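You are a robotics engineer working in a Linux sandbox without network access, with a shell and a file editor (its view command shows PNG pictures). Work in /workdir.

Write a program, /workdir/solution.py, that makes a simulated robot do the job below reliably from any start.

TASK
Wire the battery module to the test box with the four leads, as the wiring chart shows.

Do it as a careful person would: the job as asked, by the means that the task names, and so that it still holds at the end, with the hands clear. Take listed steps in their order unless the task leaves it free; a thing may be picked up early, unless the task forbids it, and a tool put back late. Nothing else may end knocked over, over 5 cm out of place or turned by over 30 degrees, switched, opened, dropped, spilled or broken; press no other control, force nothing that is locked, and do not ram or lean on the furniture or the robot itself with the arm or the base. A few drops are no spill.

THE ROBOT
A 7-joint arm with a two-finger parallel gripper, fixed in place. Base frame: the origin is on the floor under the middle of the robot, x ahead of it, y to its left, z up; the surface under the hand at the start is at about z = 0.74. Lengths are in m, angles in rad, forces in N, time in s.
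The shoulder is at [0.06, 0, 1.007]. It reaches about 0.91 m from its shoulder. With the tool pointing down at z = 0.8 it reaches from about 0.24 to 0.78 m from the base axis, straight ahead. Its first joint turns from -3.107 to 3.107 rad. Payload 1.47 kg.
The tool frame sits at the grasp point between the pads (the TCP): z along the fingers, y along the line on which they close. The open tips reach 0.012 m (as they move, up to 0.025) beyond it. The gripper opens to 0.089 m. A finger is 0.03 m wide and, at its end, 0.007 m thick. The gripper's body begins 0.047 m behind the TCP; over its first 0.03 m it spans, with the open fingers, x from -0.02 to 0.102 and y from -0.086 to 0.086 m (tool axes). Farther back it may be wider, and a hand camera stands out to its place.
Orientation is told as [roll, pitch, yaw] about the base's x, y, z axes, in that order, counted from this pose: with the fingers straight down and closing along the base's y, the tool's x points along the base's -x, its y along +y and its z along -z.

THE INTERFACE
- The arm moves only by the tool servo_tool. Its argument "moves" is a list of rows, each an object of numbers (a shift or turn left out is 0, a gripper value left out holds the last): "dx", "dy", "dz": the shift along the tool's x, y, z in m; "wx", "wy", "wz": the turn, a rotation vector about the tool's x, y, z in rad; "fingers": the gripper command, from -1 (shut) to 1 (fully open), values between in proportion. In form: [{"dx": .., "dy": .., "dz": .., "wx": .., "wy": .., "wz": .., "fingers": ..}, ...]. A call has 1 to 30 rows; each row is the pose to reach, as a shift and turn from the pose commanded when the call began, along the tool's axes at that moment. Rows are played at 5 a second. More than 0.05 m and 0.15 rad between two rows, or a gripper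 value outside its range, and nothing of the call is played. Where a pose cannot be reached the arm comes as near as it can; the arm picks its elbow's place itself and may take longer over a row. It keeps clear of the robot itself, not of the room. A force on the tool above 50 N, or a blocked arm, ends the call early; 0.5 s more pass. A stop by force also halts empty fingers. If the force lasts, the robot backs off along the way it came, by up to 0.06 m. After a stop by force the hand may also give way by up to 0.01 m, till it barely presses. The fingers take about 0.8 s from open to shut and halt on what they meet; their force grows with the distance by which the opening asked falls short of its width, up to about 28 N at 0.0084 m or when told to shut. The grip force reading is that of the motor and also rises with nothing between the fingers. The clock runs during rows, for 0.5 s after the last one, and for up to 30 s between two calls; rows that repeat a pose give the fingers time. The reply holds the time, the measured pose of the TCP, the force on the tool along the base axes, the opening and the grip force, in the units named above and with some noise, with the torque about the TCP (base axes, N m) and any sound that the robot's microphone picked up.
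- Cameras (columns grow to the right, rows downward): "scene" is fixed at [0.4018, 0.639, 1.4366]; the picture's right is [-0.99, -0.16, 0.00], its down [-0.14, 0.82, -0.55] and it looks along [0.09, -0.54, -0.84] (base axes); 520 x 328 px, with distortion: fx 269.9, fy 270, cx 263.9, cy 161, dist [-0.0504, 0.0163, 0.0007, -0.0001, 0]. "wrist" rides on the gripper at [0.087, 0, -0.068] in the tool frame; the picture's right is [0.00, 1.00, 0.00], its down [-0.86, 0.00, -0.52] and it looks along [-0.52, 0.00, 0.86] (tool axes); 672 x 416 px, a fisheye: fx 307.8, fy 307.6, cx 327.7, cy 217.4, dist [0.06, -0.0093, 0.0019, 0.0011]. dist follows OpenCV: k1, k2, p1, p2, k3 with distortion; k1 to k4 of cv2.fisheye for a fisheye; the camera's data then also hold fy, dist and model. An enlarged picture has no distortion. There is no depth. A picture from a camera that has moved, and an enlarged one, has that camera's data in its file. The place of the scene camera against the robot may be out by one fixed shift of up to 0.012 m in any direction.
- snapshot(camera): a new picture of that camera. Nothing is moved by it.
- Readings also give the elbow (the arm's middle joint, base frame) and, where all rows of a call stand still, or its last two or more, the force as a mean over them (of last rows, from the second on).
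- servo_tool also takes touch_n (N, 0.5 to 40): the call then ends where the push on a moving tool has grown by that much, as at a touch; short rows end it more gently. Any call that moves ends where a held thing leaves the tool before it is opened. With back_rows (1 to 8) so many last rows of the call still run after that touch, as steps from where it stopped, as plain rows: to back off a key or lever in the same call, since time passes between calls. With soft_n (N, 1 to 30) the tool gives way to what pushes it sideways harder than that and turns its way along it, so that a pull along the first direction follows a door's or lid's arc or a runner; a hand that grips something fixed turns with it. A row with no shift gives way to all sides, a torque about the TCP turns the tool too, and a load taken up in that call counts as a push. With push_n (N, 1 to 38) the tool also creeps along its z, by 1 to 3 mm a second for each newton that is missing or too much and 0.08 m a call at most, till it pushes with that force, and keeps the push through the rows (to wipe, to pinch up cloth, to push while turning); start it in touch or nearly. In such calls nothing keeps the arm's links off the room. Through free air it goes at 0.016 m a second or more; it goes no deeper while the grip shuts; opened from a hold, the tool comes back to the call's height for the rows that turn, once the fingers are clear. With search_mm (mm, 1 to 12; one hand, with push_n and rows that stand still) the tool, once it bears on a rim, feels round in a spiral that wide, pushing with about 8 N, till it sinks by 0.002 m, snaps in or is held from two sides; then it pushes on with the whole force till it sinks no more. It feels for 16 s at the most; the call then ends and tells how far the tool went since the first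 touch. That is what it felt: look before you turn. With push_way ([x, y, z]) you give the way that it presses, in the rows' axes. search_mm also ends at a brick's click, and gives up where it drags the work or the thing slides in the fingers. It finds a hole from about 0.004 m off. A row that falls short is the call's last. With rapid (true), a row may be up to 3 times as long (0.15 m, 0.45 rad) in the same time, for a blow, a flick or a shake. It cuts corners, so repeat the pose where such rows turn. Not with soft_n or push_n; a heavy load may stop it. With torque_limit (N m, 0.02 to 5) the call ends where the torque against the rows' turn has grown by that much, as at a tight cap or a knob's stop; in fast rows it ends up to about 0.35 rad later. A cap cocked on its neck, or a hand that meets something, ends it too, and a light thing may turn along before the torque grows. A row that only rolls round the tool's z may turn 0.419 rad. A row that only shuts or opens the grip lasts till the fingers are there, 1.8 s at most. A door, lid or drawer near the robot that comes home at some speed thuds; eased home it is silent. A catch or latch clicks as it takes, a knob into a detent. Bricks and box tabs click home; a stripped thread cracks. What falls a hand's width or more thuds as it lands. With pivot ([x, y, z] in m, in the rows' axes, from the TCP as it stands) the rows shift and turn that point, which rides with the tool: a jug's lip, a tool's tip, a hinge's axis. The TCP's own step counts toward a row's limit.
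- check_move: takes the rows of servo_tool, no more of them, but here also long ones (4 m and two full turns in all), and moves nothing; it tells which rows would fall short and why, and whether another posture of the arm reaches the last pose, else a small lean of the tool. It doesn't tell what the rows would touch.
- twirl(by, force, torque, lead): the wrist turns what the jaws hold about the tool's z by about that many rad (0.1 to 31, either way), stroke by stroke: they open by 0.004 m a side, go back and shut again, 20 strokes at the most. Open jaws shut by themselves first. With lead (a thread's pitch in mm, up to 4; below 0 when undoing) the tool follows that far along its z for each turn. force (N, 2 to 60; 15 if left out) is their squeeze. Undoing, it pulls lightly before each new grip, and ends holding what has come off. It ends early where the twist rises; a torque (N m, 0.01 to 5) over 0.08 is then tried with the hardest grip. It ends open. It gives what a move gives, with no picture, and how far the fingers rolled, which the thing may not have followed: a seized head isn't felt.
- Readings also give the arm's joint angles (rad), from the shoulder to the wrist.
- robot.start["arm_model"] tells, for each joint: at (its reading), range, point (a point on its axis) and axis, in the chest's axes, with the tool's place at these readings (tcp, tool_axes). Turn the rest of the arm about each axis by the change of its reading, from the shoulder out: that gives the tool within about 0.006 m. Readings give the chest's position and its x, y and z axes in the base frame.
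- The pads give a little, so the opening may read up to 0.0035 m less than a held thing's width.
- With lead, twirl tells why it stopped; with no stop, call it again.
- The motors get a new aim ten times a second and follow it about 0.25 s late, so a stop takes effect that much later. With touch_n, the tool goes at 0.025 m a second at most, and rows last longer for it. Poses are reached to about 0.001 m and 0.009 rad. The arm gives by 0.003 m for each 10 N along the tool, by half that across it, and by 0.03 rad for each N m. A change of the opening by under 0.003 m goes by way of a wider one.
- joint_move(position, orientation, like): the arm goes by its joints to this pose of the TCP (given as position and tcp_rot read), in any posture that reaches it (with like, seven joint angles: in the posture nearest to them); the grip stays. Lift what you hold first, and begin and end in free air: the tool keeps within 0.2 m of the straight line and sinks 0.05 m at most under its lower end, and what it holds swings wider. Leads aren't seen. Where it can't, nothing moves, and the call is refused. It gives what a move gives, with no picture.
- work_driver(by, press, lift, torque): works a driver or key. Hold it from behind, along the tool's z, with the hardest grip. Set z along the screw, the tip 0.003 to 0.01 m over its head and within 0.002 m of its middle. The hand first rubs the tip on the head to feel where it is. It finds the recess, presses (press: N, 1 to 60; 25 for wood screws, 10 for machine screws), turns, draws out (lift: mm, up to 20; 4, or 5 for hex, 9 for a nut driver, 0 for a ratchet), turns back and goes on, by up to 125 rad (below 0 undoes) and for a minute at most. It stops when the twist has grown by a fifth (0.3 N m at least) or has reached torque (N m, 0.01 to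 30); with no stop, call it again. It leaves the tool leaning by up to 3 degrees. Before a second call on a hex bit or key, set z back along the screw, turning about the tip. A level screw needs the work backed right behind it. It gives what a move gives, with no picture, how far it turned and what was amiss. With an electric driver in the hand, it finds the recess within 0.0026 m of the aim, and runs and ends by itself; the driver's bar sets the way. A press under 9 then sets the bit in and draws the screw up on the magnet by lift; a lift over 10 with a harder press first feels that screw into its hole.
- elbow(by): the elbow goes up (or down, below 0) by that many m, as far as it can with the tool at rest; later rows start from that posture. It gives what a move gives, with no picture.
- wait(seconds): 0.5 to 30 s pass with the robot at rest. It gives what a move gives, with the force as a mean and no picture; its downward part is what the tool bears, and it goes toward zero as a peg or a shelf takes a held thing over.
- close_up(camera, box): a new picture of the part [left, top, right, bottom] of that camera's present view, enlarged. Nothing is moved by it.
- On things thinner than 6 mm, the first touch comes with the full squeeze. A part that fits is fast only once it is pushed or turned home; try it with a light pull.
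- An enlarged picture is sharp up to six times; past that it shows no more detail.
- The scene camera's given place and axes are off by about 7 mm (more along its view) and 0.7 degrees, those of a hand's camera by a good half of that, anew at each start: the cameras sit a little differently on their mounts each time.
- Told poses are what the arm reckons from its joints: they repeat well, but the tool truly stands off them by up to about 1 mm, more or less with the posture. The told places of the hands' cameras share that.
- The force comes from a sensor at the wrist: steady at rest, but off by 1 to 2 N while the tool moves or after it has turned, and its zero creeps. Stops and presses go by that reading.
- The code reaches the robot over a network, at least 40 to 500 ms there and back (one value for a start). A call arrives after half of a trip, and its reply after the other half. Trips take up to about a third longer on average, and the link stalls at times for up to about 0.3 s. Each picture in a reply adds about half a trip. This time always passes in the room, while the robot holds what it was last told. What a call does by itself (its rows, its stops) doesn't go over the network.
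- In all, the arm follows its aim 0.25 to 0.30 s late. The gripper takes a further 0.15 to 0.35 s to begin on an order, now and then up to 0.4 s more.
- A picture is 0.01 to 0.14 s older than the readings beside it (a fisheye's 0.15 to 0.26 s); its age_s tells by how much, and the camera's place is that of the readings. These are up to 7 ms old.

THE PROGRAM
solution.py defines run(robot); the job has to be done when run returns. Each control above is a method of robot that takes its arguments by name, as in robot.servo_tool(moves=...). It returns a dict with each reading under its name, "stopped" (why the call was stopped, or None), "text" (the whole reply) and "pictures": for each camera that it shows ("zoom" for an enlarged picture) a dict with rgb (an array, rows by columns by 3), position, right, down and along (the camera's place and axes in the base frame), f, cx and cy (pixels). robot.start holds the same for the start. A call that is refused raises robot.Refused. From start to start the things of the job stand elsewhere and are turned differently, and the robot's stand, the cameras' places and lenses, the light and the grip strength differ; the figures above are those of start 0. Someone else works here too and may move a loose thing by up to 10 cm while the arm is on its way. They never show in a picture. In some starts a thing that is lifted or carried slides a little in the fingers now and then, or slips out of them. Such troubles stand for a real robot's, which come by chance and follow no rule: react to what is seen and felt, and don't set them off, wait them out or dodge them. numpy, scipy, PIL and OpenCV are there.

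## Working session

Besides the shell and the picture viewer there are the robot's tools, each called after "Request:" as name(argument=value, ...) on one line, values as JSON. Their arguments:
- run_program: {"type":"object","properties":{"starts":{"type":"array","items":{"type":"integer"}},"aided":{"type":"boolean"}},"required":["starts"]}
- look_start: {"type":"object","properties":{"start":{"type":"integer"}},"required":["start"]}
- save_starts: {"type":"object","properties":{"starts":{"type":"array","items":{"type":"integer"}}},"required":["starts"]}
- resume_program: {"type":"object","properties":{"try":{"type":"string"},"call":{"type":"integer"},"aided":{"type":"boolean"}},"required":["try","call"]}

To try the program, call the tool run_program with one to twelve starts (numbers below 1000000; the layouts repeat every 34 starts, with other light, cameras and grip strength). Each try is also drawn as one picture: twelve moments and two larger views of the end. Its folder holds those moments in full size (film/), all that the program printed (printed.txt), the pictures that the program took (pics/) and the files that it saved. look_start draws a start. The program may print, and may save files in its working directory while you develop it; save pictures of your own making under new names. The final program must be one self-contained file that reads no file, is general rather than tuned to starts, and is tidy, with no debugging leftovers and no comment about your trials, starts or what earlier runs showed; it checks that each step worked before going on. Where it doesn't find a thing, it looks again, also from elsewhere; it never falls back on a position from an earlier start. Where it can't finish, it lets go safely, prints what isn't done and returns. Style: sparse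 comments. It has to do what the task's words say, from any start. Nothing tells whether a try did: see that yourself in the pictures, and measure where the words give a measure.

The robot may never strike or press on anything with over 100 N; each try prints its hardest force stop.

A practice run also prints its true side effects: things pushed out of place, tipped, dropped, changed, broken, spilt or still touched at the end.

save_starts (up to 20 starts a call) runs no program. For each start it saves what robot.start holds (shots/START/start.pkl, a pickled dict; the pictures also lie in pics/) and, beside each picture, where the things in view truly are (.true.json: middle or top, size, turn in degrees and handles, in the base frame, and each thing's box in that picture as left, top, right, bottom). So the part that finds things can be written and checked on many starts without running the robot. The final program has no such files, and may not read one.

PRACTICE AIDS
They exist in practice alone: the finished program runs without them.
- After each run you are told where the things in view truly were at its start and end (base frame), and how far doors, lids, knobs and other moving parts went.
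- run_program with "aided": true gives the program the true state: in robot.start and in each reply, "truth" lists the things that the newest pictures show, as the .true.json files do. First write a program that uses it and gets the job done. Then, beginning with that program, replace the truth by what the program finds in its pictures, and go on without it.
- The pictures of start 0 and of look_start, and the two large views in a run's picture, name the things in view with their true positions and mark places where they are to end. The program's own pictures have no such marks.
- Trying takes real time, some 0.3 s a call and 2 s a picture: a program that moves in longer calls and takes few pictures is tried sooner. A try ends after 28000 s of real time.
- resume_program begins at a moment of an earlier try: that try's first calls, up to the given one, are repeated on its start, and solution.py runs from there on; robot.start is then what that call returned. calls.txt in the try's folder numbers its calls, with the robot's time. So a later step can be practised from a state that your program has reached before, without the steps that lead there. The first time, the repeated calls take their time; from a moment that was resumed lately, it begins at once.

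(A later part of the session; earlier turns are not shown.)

View /workdir/dev/img/o1.png

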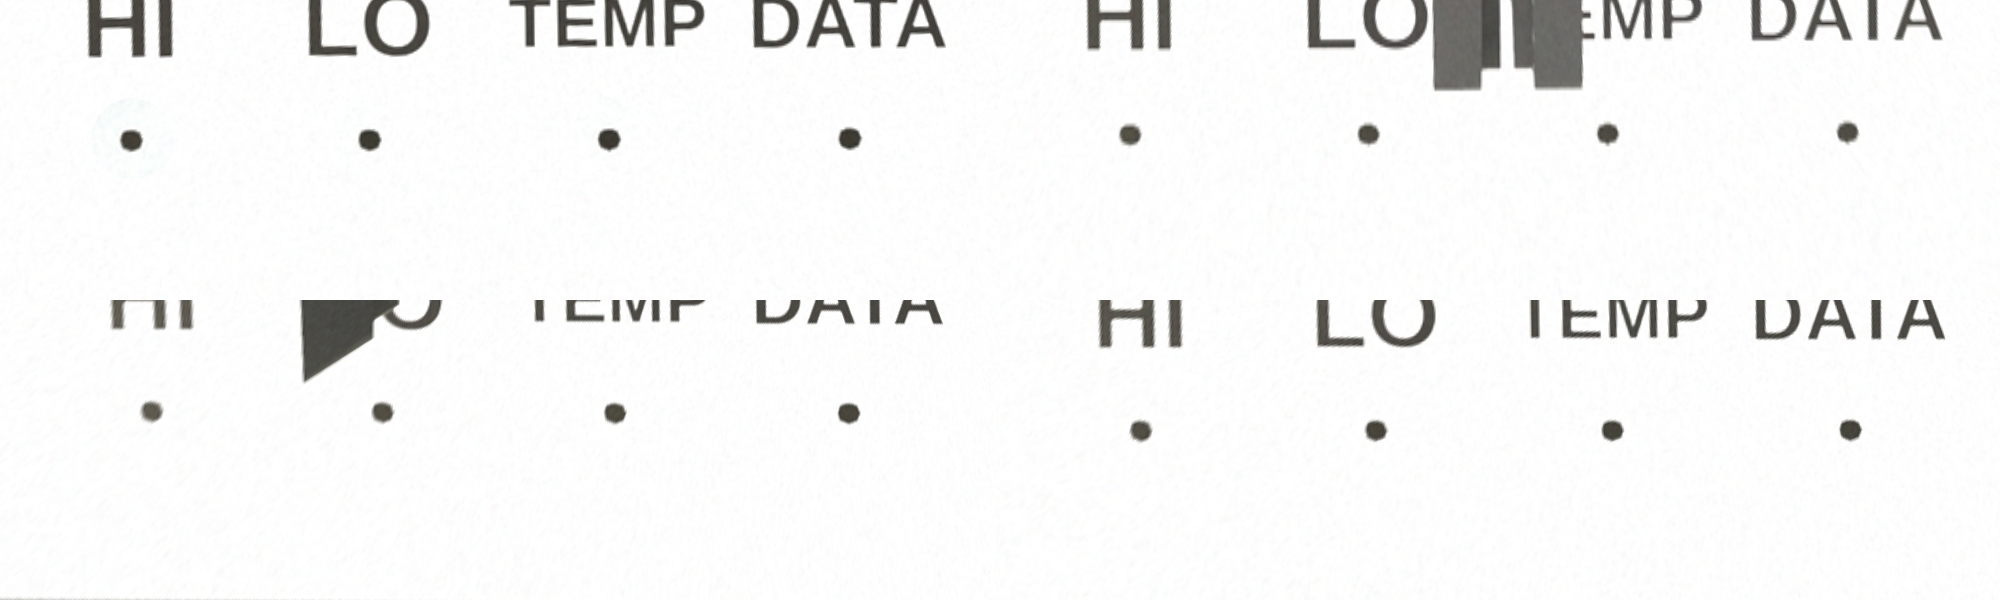

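View /workdir/dev/img/o.png

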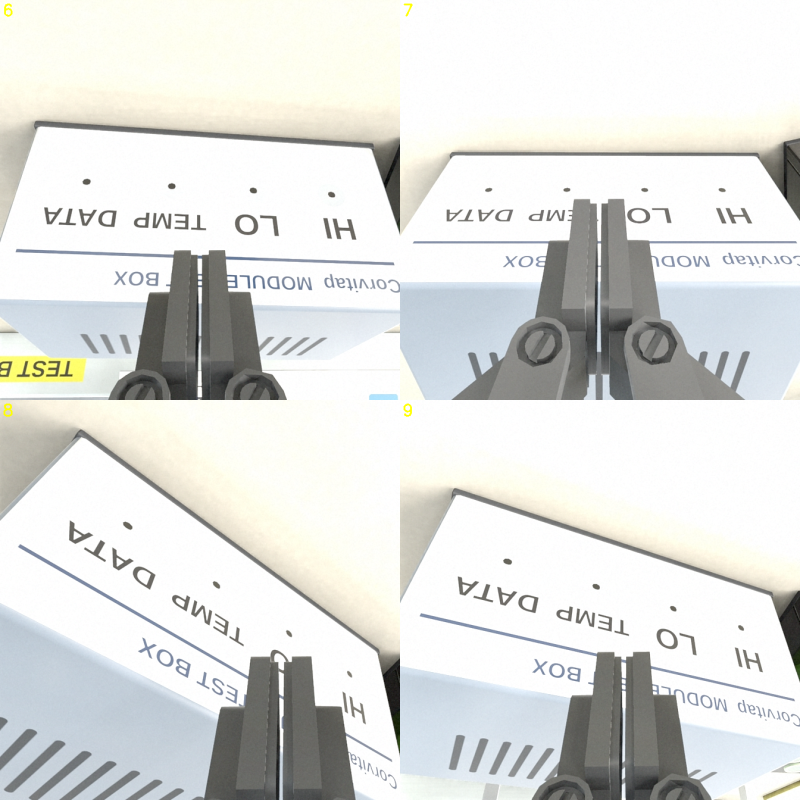

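```bash
cd /workdir && cat src/c_chart.py src/e_hand.py src/f_arm.py
```

```text
class Chart:
    """The wiring chart on its stand, placed by the middle of its lowest row. The stand is part of the bench."""

    SLOPE = 0.49
    ROWS = 0.051 * np.arange(4)
    BAR_END, WORD = 0.084, 0.152

    def __init__(self, x, y, yaw, rise=0.0):
        self.origin, self.level = np.array([x, y, BENCH_Z + 0.1325 + rise]), turn(yaw * UP)
        self.axes = self.level @ turn([0.0, self.SLOPE, 0.0])

    def at(self, left, up):
        return self.origin + np.stack(np.broadcast_arrays(0.0, left, up), -1) @ self.axes.T

    def on_bench(self, ahead, left, height=0.0):
        return self.origin * [1, 1, 0] + np.stack(np.broadcast_arrays(ahead, left, BENCH_Z + height), -1) @ self.level.T

    def bench_margin(self, points):
        """How far points lie inside the bench top's edges."""
        local = (points - self.on_bench(-0.13, 0.0)) @ self.level
        return np.min([0.337, 0.62] - np.abs(local[..., :2]), axis=-1)

    def blocks(self):
        feet = [Block(self.on_bench(0.04, y, 0.006), self.level, [0.078, 0.023, 0.008]) for y in (-0.17, 0.17)]
        posts = [Block(self.on_bench(0.04, y, 0.09), self.level, [0.03, 0.012, 0.09]) for y in (-0.17, 0.17)]
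        return [Block(self.at(0.0, 0.112) + 0.006 * self.axes[:, 0], self.axes, [0.01, 0.213, 0.152])] + feet + posts


def find_chart(view):
    """The chart's place from its four drawn leads, each darker than the paper around it, or None."""
    ink = cv2.GaussianBlur(np.log(view.rgb.min(2) + 6.0), (0, 0), 0.7)
    ink[view.free == 0] = np.nan
    marks = [(0, 0), (0.01, 0.005), (-0.01, -0.005), (0.01, -0.005), (-0.01, 0.005)]
    paper = [(0, 0.017), (0, -0.017), (0.021, 0), (-0.024, -0.011), (-0.06, -0.011)]
    model = Chart(0.0, 0.0, 0.0)
    points = np.array([[model.at(side * (Chart.BAR_END + left), row + up) for left, up in marks + paper]
                       for row in Chart.ROWS for side in (1, -1)])
    best, score = np.array([0.85, 0.0, 0.0]), 0.0
    for span, step in (([0.3, 0.35, 0.0], [0.008, 0.006, 1.0]), ([0.016, 0.008, 0.15], [0.002, 0.002, 0.025])):
        tries = best + lattice(*(np.arange(-a, a + 1e-6, b) for a, b in zip(span, step))).reshape(-1, 3)
        placed = np.einsum("tij,mpj->tmpi", turn(tries[:, 2:] * UP), points) + (tries * [1, 1, 0])[:, None, None]
        shade = sample(ink, view.project(placed))
        bright, dark = shade[..., len(marks):], shade[..., :len(marks)]
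        contrast = np.nan_to_num(bright.mean(-1) - dark.mean(-1) - bright.std(-1) - dark.std(-1))
        scores = np.clip(contrast, -0.5, 1.5).mean(1)
        best, score = tries[np.argmax(scores)], scores.max()
    note("chart", best, score)  # DBG
    return Chart(*best) if score > 0.5 else None


def refine_chart(view, chart):
    """The chart's place from the middles of its drawn plugs in an enlarged picture, or None."""
    grid = lattice(np.arange(-0.026, 0.0261, 0.001), np.arange(-0.018, 0.0181, 0.001))
    marks, pixels = [], []
    for left, up in itertools.product((Chart.BAR_END, -Chart.BAR_END), Chart.ROWS):
        shade = sample(view.rgb.min(2), view.project(chart.at(left + grid[..., 0], up + grid[..., 1])))
        solid = ndimage.binary_opening(shade < np.mean(np.percentile(shade, [15, 85])), np.ones((12, 12)))
        if 450 < solid.sum() < 850:
            marks.append((left, up))
            pixels.append(view.project(chart.at(*(grid[solid].mean(0) + [left, up]))))
    if len(marks) < 6:
        return None
    fit = least_squares(lambda v: np.r_[(view.project(Chart(*v).at(*np.transpose(marks))) - pixels).ravel(), v[2] / 0.02],
                        [*chart.origin[:2], 0.0, 0.0], x_scale=0.01)
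    note("chart fit", fit.x, len(marks), np.abs(fit.fun).max())  # DBG
    return Chart(*fit.x)


def word_shape(patch):
    """The lettering in a patch, cut to its ink and brought to one size, with its slimness."""
    grey = patch.mean(2)
    if np.isnan(grey).any():
        return None
    ink = np.abs(grey - np.median(grey))
    ink = np.minimum(ink / np.percentile(ink, 98), 1.0)
    pieces, _ = ndimage.label(ndimage.binary_opening(ink > 0.55, np.ones((1, 3))))
    rim = np.r_[0, pieces[0], pieces[-1], pieces[:, 0], pieces[:, -1]]
    rows, cols = np.nonzero(~np.isin(pieces, rim) & (np.bincount(pieces.ravel())[pieces] > 30))
    if not len(rows):
        return None
    cut = ink[rows.min():rows.max() + 1, cols.min():cols.max() + 1]
    shape = cv2.GaussianBlur(cv2.resize(cut, (48, 16), interpolation=cv2.INTER_AREA), (0, 0), 0.8)
    return shape, np.log(cut.shape[1] / cut.shape[0])


def panel_words(view, unit):
    grid = lattice(np.linspace(0.035, 0.011, 60), np.linspace(0.023, -0.023, 115))
    return [word_shape(sample(view.rgb, view.project(unit.at(left + grid[..., 1], grid[..., 0])))) for left in SOCKET_OFFSETS]


def read_chart(view, chart, labels):
    """For each lead's colour and each unit, the socket whose label matches the chart's word; None if unclear."""
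    def patch(left, up, wide, high):
        grid = lattice(np.arange(high, -high, -0.0006), np.arange(wide, -wide, -0.0006))
        return sample(view.rgb, view.project(chart.at(left + grid[..., 1], up + grid[..., 0])))

    def best_order(costs, worst, lead):
        orders = sorted(itertools.permutations(range(4)), key=lambda order: costs[range(4), order].sum())
        first, second = (costs[range(4), order].sum() for order in orders[:2])
        note("order", orders[0], first, second)  # DBG
        return orders[0] if first < worst and second - first > lead else None

    drawn = np.array([patch(Chart.BAR_END, row, 0.008, 0.004).mean((0, 1)) / patch(0.04, row - 0.014, 0.01, 0.004).mean((0, 1))
                      for row in Chart.ROWS])
    rows = best_order(-np.array([tint(150 * drawn, colour) for colour in COLOURS]), -2.0, 0.5)
    wiring = {}
    for kind, side in (("module", 1), ("box", -1)):
        words = [word_shape(patch(side * Chart.WORD, row, 0.042, 0.016)) for row in Chart.ROWS]
        if rows is None or any(word is None for word in words):
            return None
        order = best_order(np.array([[np.abs(a[0] - b[0]).mean() + 0.3 * abs(a[1] - b[1]) for b in labels[kind]]
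                                     for a in words]), 0.8, 0.2)
        if order is None:
            return None
        wiring.update({(colour, kind): order[row] for colour, row in zip(COLOURS, rows)})
    return wiring


FINGERTIP, FULL_OPENING = 0.025, 0.0889
CAMERA = np.array([0.087, 0.0, -0.068])


def span(x, y, z):
    low, high = np.array([x, y, z]).T
    return Block((low + high) / 2, np.eye(3), np.abs(high - low) / 2)


def finger_blocks(opening):
    """Fingers and their links in the tool frame, the two tips first."""
    pieces = ((0.015, 0.007, (0.008, FINGERTIP)), (0.015, 0.012, (-0.01, 0.008)), (0.016, 0.018, (-0.024, -0.01)),
              (0.018, 0.032, (-0.035, -0.024)), (0.02, 0.046, (-0.06, -0.035)))
    return [span((-half, half), (side * opening / 2, side * (opening / 2 + thick)), z)
            for half, thick, z in pieces for side in (1, -1)]


@functools.cache
def hand_points(opening):
    """Points all over the gripper, its camera and the wrist, in the tool frame."""
    body = [span((-0.021, 0.028), (-0.054, 0.054), (-0.078, -0.047)), span((-0.04, 0.04), (-0.054, 0.054), (-0.16, -0.078)),
            span((-0.06, -0.03), (-0.03, 0.03), (-0.12, -0.078)), span((0.03, 0.106), (-0.018, 0.018), (-0.105, -0.056)),
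            span((-0.05, 0.05), (-0.05, 0.05), (-0.3, -0.16))]
    return np.vstack([block.skin(0.012) for block in finger_blocks(opening)] + [block.skin(0.02) for block in body])


@functools.cache
def tip_points(opening):
    return np.vstack([block.skin(0.003) for block in finger_blocks(opening)[:2]])


class Trouble(Exception):
    """A step did not work out; the job goes on with a fresh look."""


class Snag(Trouble):
    """The lead in the hand is caught on something."""


class Arm:
    """The robot's controls in the base frame, and its kinematics."""

    ROLL_STOP, MOST_SWING = 2.95, 0.62

    def __init__(self, robot):
        self.robot = robot
        model, chest = robot.start["arm_model"], np.array(robot.start["chest axes"]).T
        self.zero, self.limits = np.array(model["at"]), np.array(model["range"]).T
        self.pivots = np.array(model["point"]) @ chest.T + robot.start["chest position"]
        self.hinges = np.array(model["axis"]) @ chest.T
        self.hinges /= np.linalg.norm(self.hinges, axis=1, keepdims=True)
        self.rest = chest @ model["tcp"] + robot.start["chest position"], chest @ np.array(model["tool_axes"]).T
        self.take(robot.start)

    def take(self, reply):
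        self.reply, self.position = reply, np.array(reply["position"])
        self.axes = Rotation.from_euler("xyz", reply["tcp_rot"]).as_matrix() @ tool_axes(0.0)
        self.joints, self.opening, self.force = np.array(reply["joint angles"]), reply["opening"], np.array(reply["force"])
        note("  .", reply["time_s"], self.position, reply["tcp_rot"], "F", reply["force"], "w", self.opening, "q", self.joints[[2, 4, 5, 6]], (reply["stopped"] or "")[:70], reply.get("heard", ""), "REACH" * ("out of reach" in reply.get("text", "")))  # DBG

    def snapped(self):
        return any(sound in str(self.reply.get("heard", "")) for sound in ("snap", "click"))

    def forward(self, joints):
        """The tool's position and axes, and how they change with each joint."""
        axes, shift, pivots, hinges = np.eye(3), np.zeros(3), [], []
        for pivot, hinge, rotation in zip(self.pivots, self.hinges, turn(self.hinges * (joints - self.zero)[:, None])):
            pivots.append(axes @ pivot + shift)
            hinges.append(axes @ hinge)
            shift, axes = shift + axes @ (pivot - rotation @ pivot), axes @ rotation
        position = axes @ self.rest[0] + shift
        return position, axes @ self.rest[1], np.c_[np.cross(hinges, position - pivots), 0.3 * np.array(hinges)].T

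    def converge(self, position, axes, joints, fixed):
        for _ in range(40):
            here, here_axes, jacobian = self.forward(joints)
            error = np.r_[position - here, 0.3 * here_axes @ angle_between(here_axes, axes)]
            if np.linalg.norm(error) < 3e-4:
                return joints
            jacobian[:, fixed] = 0.0
            change = jacobian.T @ np.linalg.solve(jacobian @ jacobian.T + 2e-4 * np.eye(6), error)
            joints = joints + change * min(1.0, 0.4 / np.abs(change).max())
        return None

    def posture(self, position, axes, roll=None):
        """Joint angles for a pose, with the last joint as near to roll as it can be, and the strain of it.

        Past that joint's stop the elbow has to swing out; the strain is how far past. None if out of reach."""
        azimuth = np.arctan2(position[1], position[0])
        seed = np.array([azimuth, 0.3, 0.0, 1.7, 0.0, 1.1, azimuth - np.arctan2(axes[1, 0], axes[0, 0])])
        joints = self.converge(position, axes, seed, 2)
        if joints is None:
            return None
        joints[6] = wrap(joints[6]) if roll is None else roll + wrap(joints[6] - roll)
        strain = max(abs(joints[6]) - self.ROLL_STOP, 0.0)
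        if strain > self.MOST_SWING:
            return None
        if strain:
            joints[6] = np.sign(joints[6]) * self.ROLL_STOP
            seeds = (joints + np.sign(joints[6]) * np.array([swing, 0, -swing, 0, 0, 0, 0]) for swing in (0.0, 0.5, 1.0))
            joints = next((found for seed in seeds if (found := self.converge(position, axes, seed, 6)) is not None), None)
        if joints is None or joints[3] < 0.55 or (np.abs(joints - self.limits.mean(0)) > np.ptp(self.limits, axis=0) / 2 - 0.08).any():
            return None
        return joints, strain

    def play(self, poses, opening=None, rest=2, **options):
        """Go through these poses, one a row; False if the robot stopped early."""
        for first in range(0, len(poses), 25):
            rows = [dict(zip(("dx", "dy", "dz", "wx", "wy", "wz"),
                             np.r_[(position - self.position) @ self.axes, angle_between(self.axes, axes)].tolist()))
                    for position, axes in poses[first:first + 25]]
            rows += [dict(rows[-1]) for _ in range(rest)]
            if opening is not None:
                rows = [dict(row, fingers=2 * opening / FULL_OPENING - 1) for row in rows]
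            self.take(self.robot.servo_tool(moves=rows, **options))
            if self.reply["stopped"]:
                return False
        return True

    def follow(self, points, axes=None, step=0.035, **options):
        """Go along straight lines through these points, turning evenly to the given axes."""
        rotation = np.zeros(3) if axes is None else angle_between(self.axes, axes)
        places, _ = even_steps(np.vstack([self.position, points]), step, np.linalg.norm(rotation) / min(0.12, 5 * step))
        return self.play([(place, self.axes @ turn(rotation * k / len(places))) for k, place in enumerate(places, 1)], **options)

    def reach(self, points, axes=None, **options):
        if not self.follow(points, axes, **options) or np.linalg.norm(self.position - np.atleast_2d(points)[-1]) > 0.012:
            raise Trouble(self.reply["stopped"] or "the arm fell short")

    def relax(self):
        """Give way till nothing pushes hard on the tool."""
        for _ in range(4):
            if np.linalg.norm(self.force) > 4:
                self.follow(self.position + np.clip(0.00025 * self.force, -0.005, 0.005), rest=1)

    def grip(self, opening):
        self.play([(self.position, self.axes)], opening, rest=3)

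    def jump(self, joints):
        position, axes, _ = self.forward(joints)
        angles = Rotation.from_matrix(axes @ tool_axes(0.0)).as_euler("xyz")
        try:
            self.take(self.robot.joint_move(position=position.tolist(), orientation=angles.tolist(), like=joints.tolist()))
        except self.robot.Refused as refusal:
            note("jump refused", refusal)  # DBG
            return False
        return not self.reply["stopped"]
```

```bash
cd /workdir && cat src/d_plugs.py
```

```text
COLOURS = ("black", "red", "blue", "yellow")
BODY = np.array([0.015, 0.0065, 0.0065])
PIN_TIP = 0.029

# How far a plug's shifts and turns may stray from a guess.
LYING = np.array([0.004, 0.004, 0.001, 0.05, 0.06, 0.2])
PROPPED = np.array([0.004, 0.004, 0.001, 0.2, 0.1, 0.2])
IN_HAND = np.array([0.0006, 0.002, 0.0006, 0.1, 0.15, 0.02])
PLUGGED = np.array([0.006, 0.001, 0.0005, 0.3, 0.03, 0.03])


def tint(rgb, colour):
    """Grows by about one from the bench's grey to the given colour. Black plastic is bluer than a shadow."""
    red, green, blue = np.moveaxis(np.log(rgb + 10.0), -1, 0)
    dark = 4.8 - np.maximum(np.maximum(red, green), blue)
    return {"dark": dark, "black": 0.7 * dark + 2 * np.clip(blue - red, -0.2, 0.3), "red": red - np.maximum(green, blue),
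            "blue": blue - red, "yellow": np.minimum(red, green) - blue}[colour]


class Plug:
    """A plug by the middle of its body; its x axis runs out along the pin."""

    ARC = np.repeat(np.arange(4), 4) * np.pi / 2
    SECTION = (0.0032 * np.sqrt(2) * np.c_[np.cos(ARC + np.pi / 4), np.sin(ARC + np.pi / 4)]
               + 0.0032 * np.c_[np.cos(ARC + np.arange(16) % 4 * np.pi / 6), np.sin(ARC + np.arange(16) % 4 * np.pi / 6)])
    CIRCLE = np.c_[np.cos(np.arange(16) * np.pi / 8), np.sin(np.arange(16) * np.pi / 8)]
    SHELL = np.r_[np.c_[np.full(16, 0.0145), SECTION], np.c_[np.full(16, -0.0145), SECTION]]
    SLEEVE = np.r_[np.c_[np.full(16, -BODY[0]), 0.0042 * CIRCLE], np.c_[np.full(16, -0.025), 0.0028 * CIRCLE]]

    def __init__(self, colour, centre, axes, quality=0.0):
        self.colour, self.centre, self.axes, self.quality = colour, np.array(centre, float), axes, quality
        self.blur, self.trust = 1.0, 0.0

    @property
    def yaw(self):
        return np.arctan2(self.axes[1, 0], self.axes[0, 0])

    def place(self, local):
        return self.centre + np.asarray(local) @ self.axes.T

    def shifted(self, change):
        return Plug(self.colour, self.place(change[:3]), self.axes @ turn(change[3:]))

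    def carried(self, position, axes):
        return Plug(self.colour, position + axes @ self.centre, axes @ self.axes)

    def block(self):
        return Block(self.centre, self.axes, BODY)

    def settle(self, view):
        """Slide the plug along the line of sight till it rests on the bench."""
        slope = self.axes[2, 0]
        height = max(BODY[2] * np.sqrt(1 - slope ** 2) + BODY[0] * max(abs(slope) - 0.08, 0), 0.002 - PIN_TIP * slope)
        self.centre = view.meet(view.project(self.centre), (BENCH_Z + height) * UP, UP)
        return self

    def outline(self, view):
        """Points of the silhouette in the plug's frame, and their outward directions in the picture."""
        pieces = []
        for corners in (self.SHELL, self.SLEEVE):
            flat = view.project(self.place(corners)).astype(np.float32)
            pieces.append((corners, flat, cv2.convexHull(flat, returnPoints=False)[:, 0]))
        points, normals = [], []
        for (corners, flat, hull), (_, other, other_hull) in (pieces, pieces[::-1]):
            for a, b in zip(hull, np.roll(hull, -1)):
                if corners is self.SLEEVE and min(a, b) >= 16:
                    continue
                way = flat[b] - flat[a]
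                count = int(np.linalg.norm(corners[b] - corners[a]) / 0.0015) + 1
                for share in (np.arange(count) + 0.5) / count:
                    if cv2.pointPolygonTest(other[other_hull], (flat[a] + share * way).tolist(), False) < 0:
                        points.append(corners[a] + share * (corners[b] - corners[a]))
                        normals.append(np.array([way[1], -way[0]]) / (np.linalg.norm(way) + 1e-9))
        return np.array(points), np.array(normals)


def fit_plug(view, guess, spread, reach=0.003, width=1.0):
    """Lay the plug's silhouette on the picture's edges; spread says how far each shift and turn may stray."""
    pixel = np.linalg.norm(guess.centre - view.origin) / view.focal[0]
    stride = max(0.4, 0.00008 / pixel)
    image = cv2.GaussianBlur(tint(view.rgb, guess.colour), (0, 0), max(0.6, 0.00012 / pixel))
    change, grain = np.zeros(6), max(0.00025, 0.5 * pixel)
    for window in (reach, reach / 2, 0.001, 0.0007):
        points, normals = guess.shifted(change).outline(view)
        points = points * [1.0, width, 1.0]
        flat = view.project(guess.shifted(change).place(points))
        steps = stride * np.arange(-round(max(window / pixel, 1.5) / stride) - 3, round(max(window / pixel, 1.5) / stride) + 4)
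        profile = sample(image, flat[:, None] + normals[:, None] * steps[:, None])
        fall, steps = np.nan_to_num(profile[:, :-6] - profile[:, 6:]), steps[3:-3]
        peak = np.argmax(np.minimum(fall, 0.6) * np.exp(-0.5 * (steps / steps[-1]) ** 2) + 0.1 * fall, axis=1)
        strength = fall[np.arange(len(fall)), peak]
        weight = np.maximum(fall - 0.6 * strength[:, None], 0) * (np.abs(np.arange(len(steps)) - peak[:, None]) < 6) + 1e-9
        edges = flat + normals * ((weight * steps).sum(1) / weight.sum(1))[:, None]
        open_to_view = sample(view.free, flat) > 0.99
        seen = open_to_view & (strength > 0.15)
        if seen.sum() < 8:
            return guess.shifted(change)

        def misses(values):
            return ((view.project(guess.shifted(values).place(points[seen])) - edges[seen]) * normals[seen]).sum(1) * pixel

        def misfit(values):
            errors = misses(values) / max(grain, window / 4)
            return np.r_[np.sign(errors) * np.sqrt(np.log1p(errors ** 2)), values / spread]

        change = least_squares(misfit, change, x_scale=spread, max_nfev=8).x
    plug = guess.shifted(change)
    plug.blur = pixel
    plug.quality = (np.abs(misses(change)) < 1.6 * grain).sum() / max(open_to_view.sum(), 20)
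    return plug


def best_fit(view, guess, changes, spread, width=1.0):
    """Fit from several starting points, till one fits well."""
    best = None
    for change in changes:
        fit = fit_plug(view, guess.shifted(change), spread, width=width)
        if best is None or fit.quality > best.quality + 0.03:
            best = fit
        if best.quality > 0.9:
            break
    return best


class Overhead:
    """A picture laid flat on the bench at 1 mm a cell, as a map of each lead's colour."""

    CELL = 0.001

    def __init__(self, view, chart):
        self.view, height = view, BENCH_Z + 0.0055
        coarse = chart.on_bench(*np.moveaxis(lattice(np.arange(-0.48, 0.06, 0.01), np.arange(-0.64, 0.64, 0.01)), -1, 0))
        near = np.linalg.norm(coarse - view.origin, axis=-1) < max(1.6 * (view.origin[2] - BENCH_Z), 0.27)
        shown = np.vstack([coarse[view.shows(coarse) & near], view.meet(view.size / 2, height * UP, UP)])
        self.corner = shown.min(0)[:2] - 0.01
        ranges = (np.arange(a, b, self.CELL) for a, b in zip(self.corner, shown.max(0)[:2] + 0.01))
        self.points = lattice(*ranges, [height])[:, :, 0]
        flat = view.project(self.points)
        smooth = cv2.GaussianBlur(view.rgb, (0, 0), 0.3 * self.CELL * view.focal[0] / (view.origin[2] - BENCH_Z))
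        rgb = sample(smooth, flat)
        self.known = (sample(view.free, flat) > 0.99) & (chart.bench_margin(self.points) > 0.003)
        grey = np.median(rgb[self.known], axis=0) if self.known.any() else np.ones(3)
        rgb = np.where(self.known[..., None], rgb / grey, 1.0).astype(np.float32)
        level = cv2.morphologyEx(cv2.blur(rgb.max(2), (3, 3)) * self.known, cv2.MORPH_CLOSE, np.ones((41, 41), np.uint8))
        rgb *= 110.0 / np.maximum(level, 0.3)[..., None]
        self.rgb = rgb  # DBG

        def ramp(colour, low, high):
            return np.clip((tint(rgb, colour) - low) / (high - low), 0, 1).astype(np.float32)

        self.maps = {"red": ramp("red", 0.25, 0.7), "blue": ramp("blue", 0.4, 0.8), "yellow": ramp("yellow", 0.35, 0.76)}
        black = ramp("blue", 0.05, 0.13) * ramp("dark", 0.1, 0.35) * (1 - cv2.dilate(self.maps["blue"], np.ones((3, 3))))
        self.maps["black"] = cv2.morphologyEx(black, cv2.MORPH_CLOSE, cv2.getStructuringElement(cv2.MORPH_ELLIPSE, (5, 5)))

    def read(self, image, points):
        return np.nan_to_num(sample(image, ((points[..., :2] - self.corner) / self.CELL)[..., ::-1]))

    def cables(self, points, colours=COLOURS):
        return np.max([self.read(self.maps[colour], points) for colour in colours], axis=0)

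    def lacks(self, plug):
        """Whether the place of this plug is in plain view and shows nothing of its colour."""
        points = plug.place(lattice([-0.006, 0.0, 0.006], [-0.003, 0.0, 0.003], [0.0]))
        return self.read(self.known.astype(np.float32), points).min() > 0.99 and self.cables(points, [plug.colour]).mean() < 0.25

    def in_the_way(self, grasp):
        """A cost for cables under the fingertips, between the pads or across the plug."""
        def crossed(along, across, colours):
            points = lattice(np.arange(-along, along, 0.001), np.arange(*across, 0.001), [0.0]) * np.array([1, 1, 0])
            return self.cables(centre + np.stack([points, points * [1, -1, 1]]) @ level.T, colours).sum() * 1e-6

        level, half = turn(grasp.plug.yaw * UP), grasp.opening / 2
        centre = grasp.position + FINGERTIP * grasp.axes[:, 2]
        foreign = [colour for colour in COLOURS if colour != grasp.plug.colour]
        return min(1e4 * crossed(0.015, (0.0, half), foreign), 0.8) + min(3e3 * crossed(0.015, (half, half + 0.007), foreign), 0.25)

    def fit(self, guess):
        """The plug near this guess, lying flat or else propped up at one end."""
        slides = [[slid, 0, 0, 0, 0, 0] for slid in (0.0, -0.004, 0.004)]
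        best = best_fit(self.view, guess, slides, LYING)
        for pitch in (0.25, 0.5, -0.25):
            if best.quality < 0.75:
                propped = best_fit(self.view, guess.shifted([0, 0, 0, 0, pitch, 0]).settle(self.view), slides, PROPPED)
                best = propped if propped.quality > max(best.quality + 0.1, 0.65) else best
        return best.settle(self.view)

    def plugs(self):
        """Bodies of a lead's colour with a cable at one end and none at the other."""
        parts = [(lattice([-12, -6, 0, 6, 12], [-4, 0, 4]), 2.0), (lattice([-19, -23, -28, -33], [0]), 0.8),
                 (lattice([-10, 0, 10], [-11, 11]), -0.7), (lattice([20, 23], [-5, 0, 5]), -0.9),
                 (lattice([-22, -27], [-8, 8]), -0.6)]
        offsets = np.vstack([cells.reshape(-1, 2) for cells, _ in parts]) * 0.001
        weights = np.concatenate([np.full(cells.size // 2, 2 * weight / cells.size) for cells, weight in parts])
        yaws = np.arange(40) * np.pi / 20
        turned = np.einsum("yij,pj->ypi", turn(yaws[:, None] * UP)[:, :2, :2], offsets)
        found = []
        for colour, image in self.maps.items():
            depth = cv2.distanceTransform((image > 0.5).astype(np.uint8), cv2.DIST_L2, 3)[::2, ::2]
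            centres = self.points[::2, ::2][(depth > 4) & (depth < 16)][:2500]
            if not len(centres):
                continue
            scores = self.read(np.where(self.known, image, np.float32(0.4)), centres[:, None, None, :2] + turned) @ weights
            for _ in range(5):
                k, y = np.unravel_index(np.argmax(scores), scores.shape)
                if scores[k, y] < 1.7:
                    break
                guess = Plug(colour, [*centres[k, :2], BENCH_Z + BODY[2]], turn(yaws[y] * UP))
                plug = self.fit(guess)
                plug.trust = scores[k, y] + 2 * plug.quality
                scores[guess.block().gap(centres) < 0.004] = 0.0
                if plug.quality > 0.5 and plug.trust > 3.3 and all(other.block().gap(plug.centre) > 0.003 for other in found):
                    found.append(plug)
        return found


def thin_lines(view, colour):
    shade = cv2.GaussianBlur(tint(view.rgb, "dark" if colour == "black" else colour), (0, 0), 0.8)
    floor = -np.inf if colour == "black" else np.median(shade)
    return cv2.morphologyEx(np.maximum(shade, floor), cv2.MORPH_TOPHAT, np.ones((11, 11)))


def trace_cable(views, colour, chart, blocks):
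    """Points in space at which the pictures agree on a thin line of this colour."""
    lines, depths = [], []
    for view in views:
        rays = view.rays(view.pixels())
        depth = np.min([block.entry(view.origin, rays) for block in blocks], axis=0).clip(0, 2).astype(np.float32)
        depth = cv2.erode(depth * view.free, np.ones((3, 3)))
        line = thin_lines(view, colour)
        if colour == "black":
            line -= np.max([thin_lines(view, other) for other in COLOURS[1:]], axis=0)
            dark = cv2.morphologyEx(view.log, cv2.MORPH_CLOSE, np.ones((11, 11))) < np.median(view.log) - 0.5
            depth[(depth < 2) | dark] = 0.0
        lines.append(line)
        depths.append(depth)
    heights, cloud = BENCH_Z + np.arange(0.0025, 0.2, 0.0015), []
    for view, line, depth in zip(views, lines, depths):
        crest = (line == cv2.dilate(line, np.ones((1, 5)))) | (line == cv2.dilate(line, np.ones((5, 1))))
        rays = view.rays(np.argwhere(crest & (line > 0.5) & (depth > 0))[:, ::-1])
        rays = rays[rays[:, 2] < -0.55]
        points = view.origin + rays[:, None] * ((heights - view.origin[2]) / rays[:, 2:])[..., None]
        seen = np.array([np.linalg.norm(points - v.origin, axis=-1) < sample(d, v.project(points)) for v, d in zip(views, depths)])
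        strength = np.nan_to_num([sample(image, v.project(points)) for v, image in zip(views, lines)])
        agree, deny = (seen & (strength > 0.35)).sum(0), (seen & (strength < 0.2)).sum(0)
        valid = (agree >= np.where(heights < BENCH_Z + 0.003, 2, 3)) & (deny == 0) & seen[views.index(view)]
        score = np.where(valid, (seen * strength).sum(0) - (heights - BENCH_Z), -1.0)
        cloud += list(points[np.arange(len(points)), score.argmax(1)][valid.any(1)])
    cloud = np.reshape(cloud, (-1, 3))
    cloud = cloud[(chart.bench_margin(cloud) > -0.02) & (np.min([block.gap(cloud) for block in blocks], axis=0) > 0.001)]
    return cloud[np.unique(np.round(cloud / 0.003), axis=0, return_index=True)[1]]


def cable_pieces(cloud, colour):
    """Short straight stretches of a traced cable, each as a plug would be told, with its steepness."""
    pieces = []
    for point in cloud:
        near = cloud[np.linalg.norm(cloud - point, axis=1) < 0.014]
        if len(near) > 5 and all(np.linalg.norm(piece.centre - near.mean(0)) > 0.007 for piece, _ in pieces):
            _, spread, ways = np.linalg.svd(near - near.mean(0), full_matrices=False)
            if spread[1] < 0.4 * spread[0] and spread[0] > 0.005 * np.sqrt(len(near)):
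                pieces.append((Plug(colour, near.mean(0), turn(np.arctan2(ways[0, 1], ways[0, 0]) * UP)), abs(ways[0, 2])))
    return pieces
```

```bash
cd /workdir && cat src/g_plan.py
```

```text
HOVER, LOOK = 0.14, 0.07
RELEASE, HOLDING = 0.026, 0.014
LEAD = 0.545
SIDE_FACE = lattice(np.arange(-0.014, 0.015, 0.002), [0.0], np.arange(-0.005, 0.006, 0.002)).reshape(-1, 3)

# The hand's way to a socket: how far short of it, how far above it, and the room needed there.
APPROACH = ((0.0, 0.0, 0.001), (0.015, 0.0, 0.004), (0.03, 0.0, 0.005), (0.04, 0.025, 0.004), (0.05, 0.07, 0.005))
WayIn = collections.namedtuple("WayIn", "cost wrist plug")


def hand_clearance(position, axes, opening, blocks):
    return clearance(position + hand_points(opening) @ axes.T, blocks)


def pad_cover(held):
    """The share of a held plug's side that lies between the pads."""
    points = held.place(SIDE_FACE)
    return np.mean((np.abs(points[:, 0]) < 0.015) & (points[:, 2] < FINGERTIP))


def tool_pose(held, centre, yaw):
    """Where the tool must be for the held plug to lie level at this place."""
    axes = turn(yaw * UP) @ held.axes.T
    return centre - axes @ held.centre, axes


def seat_pose(held, unit, index, short=0.0):
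    return tool_pose(held, unit.at(SOCKET_OFFSETS[index], 0.0, -BODY[0] - short), unit.yaw)


def tipped(held, angle):
    """The held plug once it has turned between the pads."""
    side = held.place(SIDE_FACE)
    pivot = np.clip(side, [-0.015, 0.0, 0.0], [0.015, 0.0, FINGERTIP]).mean(0)
    rotation = turn([0.0, angle, 0.0])
    return held.carried(pivot - rotation @ pivot, rotation)


class Grasp:
    """A pose of the tool in which to close on a plug or a piece of cable, and how that will then sit in the hand."""

    def __init__(self, plug, held, position, axes, opening):
        self.plug, self.held, self.position, self.axes, self.opening = plug, held, position, axes, opening
        self.cost, self.joints = np.inf, None

    def short_of(self, distance):
        return self.position - distance * self.axes[:, 2]


def lying_grasp(plug, flip, lean, roll, back, opening, aside):
    """A grasp with the fingertips just above what the plug lies on."""
    axes = tool_axes(plug.yaw + flip, lean, roll)
    point = plug.centre + turn(plug.yaw * UP) @ [-back, aside, 0.0]
    rise = np.cross(heading(plug.yaw), axes[:, 1])
    height = max(BENCH_Z + 0.001 + np.abs(axes[2, :2]) @ [0.015, opening / 2 + 0.007], point[2] - 0.008)
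    position = point + rise * (height - point[2]) / rise[2] - FINGERTIP * axes[:, 2]
    lie = turn(flip * UP) @ turn([0.0, -np.arcsin(plug.axes[2, 0]), 0.0])
    held = Plug(plug.colour, (plug.centre - position) @ axes * [1, 0, 1], tool_axes(0.0, lean).T @ lie)
    held.args = flip, lean, roll, back, opening, aside  # DBG
    return Grasp(plug, held, position, axes, opening)


def grasp_styles():
    """All the ways to hold a plug, the handiest first."""
    styles = []
    for flip, lean, roll, back, (opening, aside) in itertools.product(
            (0.0, np.pi), (0.18, 0.08, 0.28, 0.38, 0.5, 0.65, -0.06, -0.22, -0.38, -0.55), (0.0, 0.15, -0.15, 0.3, -0.3),
            (0.008, 0.004, 0.012, -0.002), ((0.024, 0.0), (0.02, 0.002), (0.02, -0.002), (0.017, 0.0))):
        cost = (abs(lean + 0.15 if flip else lean - 0.18) + 1.5 * abs(roll) + 25 * abs(back - 0.008) + 35 * (0.024 - opening)
                + 1.0 * bool(flip))
        styles.append((cost, (flip, lean, roll, back, opening, aside)))
    return sorted(styles)


class Planner:
    """Chooses grasps and ways that keep the hand clear of the units and the chart."""

    STYLES = grasp_styles()

    def __init__(self, arm):
        self.arm, self.units, self.chart, self.seats = arm, {}, None, []

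    def seated(self):
        return [Block(self.units[kind].at(SOCKET_OFFSETS[index], 0.0, -0.019), turn(self.units[kind].yaw * UP), BODY + [0.004, 0, 0])
                for kind, index in self.seats]

    def blocks(self):
        return [unit.block() for unit in self.units.values()] + (self.chart.blocks() if self.chart else []) + self.seated()

    def way_in(self, held, unit, index, wrist):
        """How to plug in a plug held this way, with the last joint now at wrist; None if it can't be done."""
        position, axes = seat_pose(held, unit, index)
        if axes[:, 0] @ unit.inward > 0 or not -0.2 < axes[:, 2] @ unit.inward < 0.5 or pad_cover(held) < 0.15:
            return None
        if hand_clearance(position, axes, RELEASE, [unit.block()]) < 0.001:
            return None
        blocks = self.blocks()
        for opening, roll in itertools.product((RELEASE, HOLDING), (0.0, 0.2, -0.2, 0.35, -0.35, 0.5, -0.5)):
            plug = held.shifted([0, 0, 0, roll, 0, 0])
            position, axes = seat_pose(plug, unit, index)
            if all(hand_clearance(position - back * unit.inward + up * UP, axes, opening, blocks) > room for back, up, room in APPROACH):
                ways = []
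                for side in (2.0, -2.0):
                    home, before = (self.arm.posture(position - back * (0.085 * unit.inward - 0.04 * UP), axes, side) for back in (0, 1))
                    if home and before:
                        cost = 0.8 * max(home[1], before[1]) + 0.15 * max(abs(before[0][6] - wrist) - 1.5, 0) + 0.5 * abs(roll)
                        ways.append(WayIn(cost, before[0][6], plug))
                if ways:
                    return min(ways, key=lambda way: way.cost)
        return None

    def seating(self, held, unit, index):
        """The way in for a plug that is in the hand; the socket can tip it a little, so that the hand fits."""
        options = (tipped(held, side * angle) for angle in np.arange(0.0, 0.21, 0.04) for side in (1, -1))
        return next((way for plug in options if (way := self.way_in(plug, unit, index, self.arm.joints[6]))), None)

    def crowding(self, grasp, others):
        """A cost for coming near other things on the way to a grasp; None if the hand would touch one."""
        blocks = self.blocks()
        nearby = [block for other in others if other is not grasp.plug and np.linalg.norm(other.centre - grasp.plug.centre) < 0.08
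                  for block in (other.block(), Block(other.place([0.002, 0, 0]), other.axes, [0.027, 0.0025, 0.0025]))]
        gap = clearance(grasp.position + tip_points(grasp.opening) @ grasp.axes.T, nearby)
        room = hand_clearance(grasp.position, grasp.axes, grasp.opening, blocks) if gap > 0.0005 else 0.0
        if room < 0.004 or any(hand_clearance(grasp.short_of(d), grasp.axes, grasp.opening, blocks) < 0.004 + 0.08 * d
                               for d in (0.035, LOOK, HOVER)):
            return None
        return 60 * max(0.012 - room, 0) + 100 * max(0.003 - gap, 0)

    def postures(self, grasp):
        """For each side of the last joint's stop that serves: the joints at hover, that joint at the grasp, the strain."""
        pairs = [(self.arm.posture(grasp.short_of(HOVER), grasp.axes, roll), self.arm.posture(grasp.position, grasp.axes, roll))
                 for roll in (2.0, -2.0)]
        return [(high[0], low[0][6], max(high[1], low[1])) for high, low in pairs if high and low]

    def grasp(self, plug, unit, index, others, worst, overhead=None):
        """The best grasp. One from which the plug has to be laid down and taken anew costs more."""
        best, postures = None, {}
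        for cost, style in self.STYLES:
            if cost > (best.cost if best else worst):
                break
            if postures.get(style[:3]) == []:
                continue
            grasp = lying_grasp(plug, *style)
            cover = pad_cover(grasp.held)
            crowding = self.crowding(grasp, others) if cover > 0.3 else None
            if crowding is None:
                continue
            if style[:3] not in postures:
                postures[style[:3]] = self.postures(grasp)
            cost += crowding + max(0.5 - cover, 0) + (overhead.in_the_way(grasp) if overhead else 0.0)
            for joints, wrist, strain in postures[style[:3]] if cost < (best.cost if best else worst) else []:
                way = self.way_in(grasp.held, unit, index, wrist)
                total = cost + 0.8 * strain + (way.cost if way else 1.0 * (not style[0]))
                if total < grasp.cost:
                    grasp.cost, grasp.joints = total, joints
                    grasp.direct = way is not None  # DBG
            if grasp.cost < (best.cost if best else worst):
                best = grasp
        return best

    def pinch(self, pieces, plugs, foreign, spent):
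        """The best way to take a lead by its cable, not far from one of its plugs and away from the points of other leads."""
        options, best = [], None
        for piece, steepness in pieces:
            far = min((np.linalg.norm(plug.centre - piece.centre) for plug in plugs if plug.colour == piece.colour), default=0.1)
            if far > 0.04 and self.chart.bench_margin(piece.centre) > 0.01:
                cost = 3 * far + steepness + 0.4 * sum(np.linalg.norm(piece.centre - place) < 0.025 for place in spent)
                beside = np.linalg.norm((foreign - piece.centre) * [1, 1, 0.3], axis=1).min(initial=1.0)
                cost += 0.15 * (piece.centre[2] > BENCH_Z + 0.01) + 60 * max(0.035 - beside, 0)
                options += [(cost + 0.5 * abs(askew) + 10 * lean ** 2, piece.shifted([0, 0, 0, 0, 0, askew]), flip, lean)
                            for askew in (0.0, 0.35, -0.35, 0.7, -0.7) for flip in (0.0, np.pi) for lean in (0.0, 0.15, -0.15, 0.3, -0.3)]
        for cost, piece, flip, lean in sorted(options, key=lambda option: option[0]):
            if best and cost > best.cost:
                break
            grasp = lying_grasp(piece, flip, lean, 0.0, 0.0, 0.024, 0.0)
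            crowding = self.crowding(grasp, plugs)
            for joints, _, strain in self.postures(grasp) if crowding is not None else []:
                total = cost + crowding + 2 * strain
                if not best or total < best.cost:
                    grasp.cost, grasp.joints, best = total, joints, grasp
        return best

    def spots(self):
        """Places on the front of the bench that the arm reaches."""
        grid = lattice(np.arange(-0.42, -0.1, 0.025), np.arange(-0.55, 0.56, 0.025)).reshape(-1, 2)
        spots = self.chart.on_bench(grid[:, 0], grid[:, 1], BODY[2])
        return spots[(self.room(spots) > 0.055) & (np.abs(np.linalg.norm(spots[:, :2], axis=1) - 0.55) < 0.19)]

    def room(self, points):
        return np.min([block.gap(points) for block in self.blocks()], axis=0)

    def unfitness(self, points, others):
        """How poor these places are for a plug to lie in. Other leads are taken to run straight back from their plugs."""
        behind = np.arange(-0.2, 0.03, 0.02)[:, None]
        cables = np.vstack([np.zeros(3)] + [plug.centre + behind * plug.axes[:, 0] for plug in others + self.seated()])
        apart = np.linalg.norm((points[..., None, :] - cables)[..., :2], axis=-1).min(-1)
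        return (8 * np.maximum(0.12 - self.room(points), 0) + 10 * np.maximum(0.09 - self.chart.bench_margin(points), 0)
                + 4 * np.maximum(np.linalg.norm(points[..., :2], axis=-1) - 0.66, 0) + 8 * np.maximum(0.06 - apart, 0))

    def lane(self, start, length, others, spent):
        """An open stretch of bench along which to draw a lead out, as its first point and its direction."""
        spots, askew = self.spots(), np.arange(-1.2, 1.21, 0.3)
        yaws = np.arctan2(spots[:, 1], spots[:, 0])[:, None] + askew
        ways = -np.stack([np.cos(yaws), np.sin(yaws), 0 * yaws], -1)
        points = spots[:, None, None] + ways[:, :, None] * np.linspace(0.0, length, 5)[:, None]
        unfit = self.unfitness(points, others)
        detour = 0.5 * np.linalg.norm(spots - start, axis=1) + sum(0.3 * (np.linalg.norm(spots - place, axis=1) < 0.04) for place in spent)
        cost = unfit.max(-1) + unfit.mean(-1) + 0.2 * np.abs(askew) + detour[:, None]
        cost += 10 * np.maximum(0.34 - np.linalg.norm(spots[:, None, :2] + 0.2 * ways[..., :2], axis=-1), 0)
        spot, way = np.unravel_index(np.argmin(cost), cost.shape)
        return spots[spot], ways[spot, way]

    def hoist(self, held, spot):
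        """Corner points that take the held part of a lead so high that all the rest hangs free over this spot."""
        start = self.arm.position + self.arm.axes @ held.centre
        return [start - 0.08 * self.arm.axes[:, 2], spot + 0.03 * heading(np.arctan2(spot[1], spot[0])) + (LEAD + 0.15) * UP]

    def free_spot(self, held, unit, index, others, anchor):
        """A place, a heading and an angle of the last joint at which to lay the held plug down, to be taken well."""
        here, blocks, spots = held.carried(self.arm.position, self.arm.axes), self.blocks(), self.spots()
        costs = self.unfitness(spots, others) + np.linalg.norm(spots - here.centre, axis=1)
        if anchor is not None:
            costs += 5 * np.maximum(np.linalg.norm(spots - anchor, axis=1) - 0.7 * LEAD, 0)
        options = [(cost + 0.03 * abs(wrap(yaw - here.yaw)), spot, yaw) for cost, spot in zip(costs, spots)
                   for yaw in np.arctan2(spot[1], spot[0]) + np.array([-0.6, -0.3, 0.0, 0.3, 0.6])]
        usable = []
        for _, spot, yaw in sorted(options, key=lambda option: option[0])[:150]:
            position, axes = tool_pose(held, spot, yaw)
            if len(usable) < 15 and hand_clearance(position, axes, RELEASE, blocks) > 0.02:
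                low, high = (self.arm.posture(position + up * UP, axes, self.arm.joints[6]) for up in (0.0, 0.12))
                if low and high:
                    usable.append((spot, yaw, high[0][6]))
                    if self.grasp(Plug(held.colour, spot, turn(yaw * UP)), unit, index, others, 0.7):
                        return usable[-1]
        return usable[0] if usable else None

    def way_round(self, start, goal):
        """Corner points of the shortest way over the bench that passes in front of the units, not over them."""
        module, box, wide = self.units["module"], self.units["box"], UNIT_WIDTH / 2 + 0.06
        blocks = [module.block(), box.block(), Block((module.block().centre + box.block().centre) / 2, np.eye(3), [0.03, 0.1, 0.05])]
        corners = [*module.at([wide, wide, -wide / 2, -wide], 0.0, [UNIT_DEPTH + 0.05, -0.09, -0.09, -0.09]),
                   *box.at([wide, wide / 2, -wide, -wide], 0.0, [-0.09, -0.09, -0.09, UNIT_DEPTH + 0.05])]
        points = np.vstack([start, goal, *(corner for corner in corners if clearance(corner, blocks) > 0.055)])
        points[:, 2] = BENCH_Z + 0.04
        lengths = np.linalg.norm(points[:, None] - points, axis=-1) + 1e-6
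        for a, b in itertools.combinations(range(len(points)), 2):
            needed = min(0.05, clearance(points[[a, b]], blocks) - 0.004)
            lengths[a, b] = lengths[b, a] = lengths[a, b] + 50 * max(needed - clearance(np.linspace(points[a], points[b], 30), blocks), 0)
        before, way = shortest_path(lengths, indices=0, return_predecessors=True)[1], [1]
        while way[0]:
            way.insert(0, before[way[0]])
        return points[way]

    def sweep(self, grip, goals, axes, wrist, heights, via):
        """Poses that bring a point of the hand through the points of via, then low over the bench to above the goals.

        The tool turns to these axes, by the way round that takes the last joint to about wrist. Where it could
        not reach otherwise, it tilts outward."""
        arm, blocks, goal = self.arm, self.blocks(), goals[-1]
        start, twist = arm.position + arm.axes @ grip, arm.joints[6] - wrist
        orbit = np.arctan2(goal[1], goal[0]) - np.arctan2(start[1], start[0])
        twist += wrap(np.arctan2(axes[1, 0], axes[0, 0]) - np.arctan2(arm.axes[1, 0], arm.axes[0, 0]) - orbit - twist)
        rotation = angle_between(turn((orbit + twist) * UP) @ arm.axes, axes)
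        way = np.vstack([self.way_round(via[-1], goals[0])[1:] if via else self.way_round(start, goals[0]), *goals[1:]])
        first = hand_clearance(arm.position, arm.axes, arm.opening, blocks)
        for height in heights:
            corners = np.vstack([start, *via, way * [1, 1, 0] + (BENCH_Z + height) * UP])
            points, _ = even_steps(corners, 0.02, np.hypot(np.linalg.norm(rotation), twist) / 0.07)
            rows = np.arange(1, len(points) + 1)
            spins = np.arctan2(points[:, 1], points[:, 0]) - np.arctan2(start[1], start[0]) + twist * rows / len(rows)
            upright = turn(spins[:, None] * UP) @ arm.axes @ turn(rotation * rows[:, None] / len(rows))
            hinges = np.cross(points, UP) / np.linalg.norm(points[:, :2], axis=1, keepdims=True)
            needed = [next((tilt for tilt in np.arange(0.0, 0.4 + 2 * (point[2] - BENCH_Z), 0.1)
                            if arm.posture(point - turn(tilt * hinge) @ plain @ grip, turn(tilt * hinge) @ plain)), 0.0)
                      for point, hinge, plain in zip(points, hinges, upright)]
            tilts = np.minimum((needed - 0.04 * np.abs(rows[:, None] - rows)).max(1), 0.04 * np.minimum(rows, rows[::-1] - 1))
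            poses = [(point - tilted @ grip, tilted) for point, tilted in zip(points, turn(tilts[:, None] * hinges) @ upright)]
            if min(hand_clearance(*pose, arm.opening, blocks) for pose in poses) > min(0.012, first - 0.002):
                break
        return poses

    def is_open(self, joints, target):
        """Whether the hand stays clear while the joints go straight to the target."""
        blocks = self.blocks() + [Block([0.7, 0.0, BENCH_Z], np.eye(3), [0.6, 0.9, 0.07])]
        count = int(np.abs(target - joints).max() / 0.12) + 3
        room = [hand_clearance(*self.arm.forward(q)[:2], RELEASE, blocks) for q in np.linspace(joints, target, count)]
        return min(room) > min(0.03, room[0] - 0.003, room[-1] - 0.003)
```

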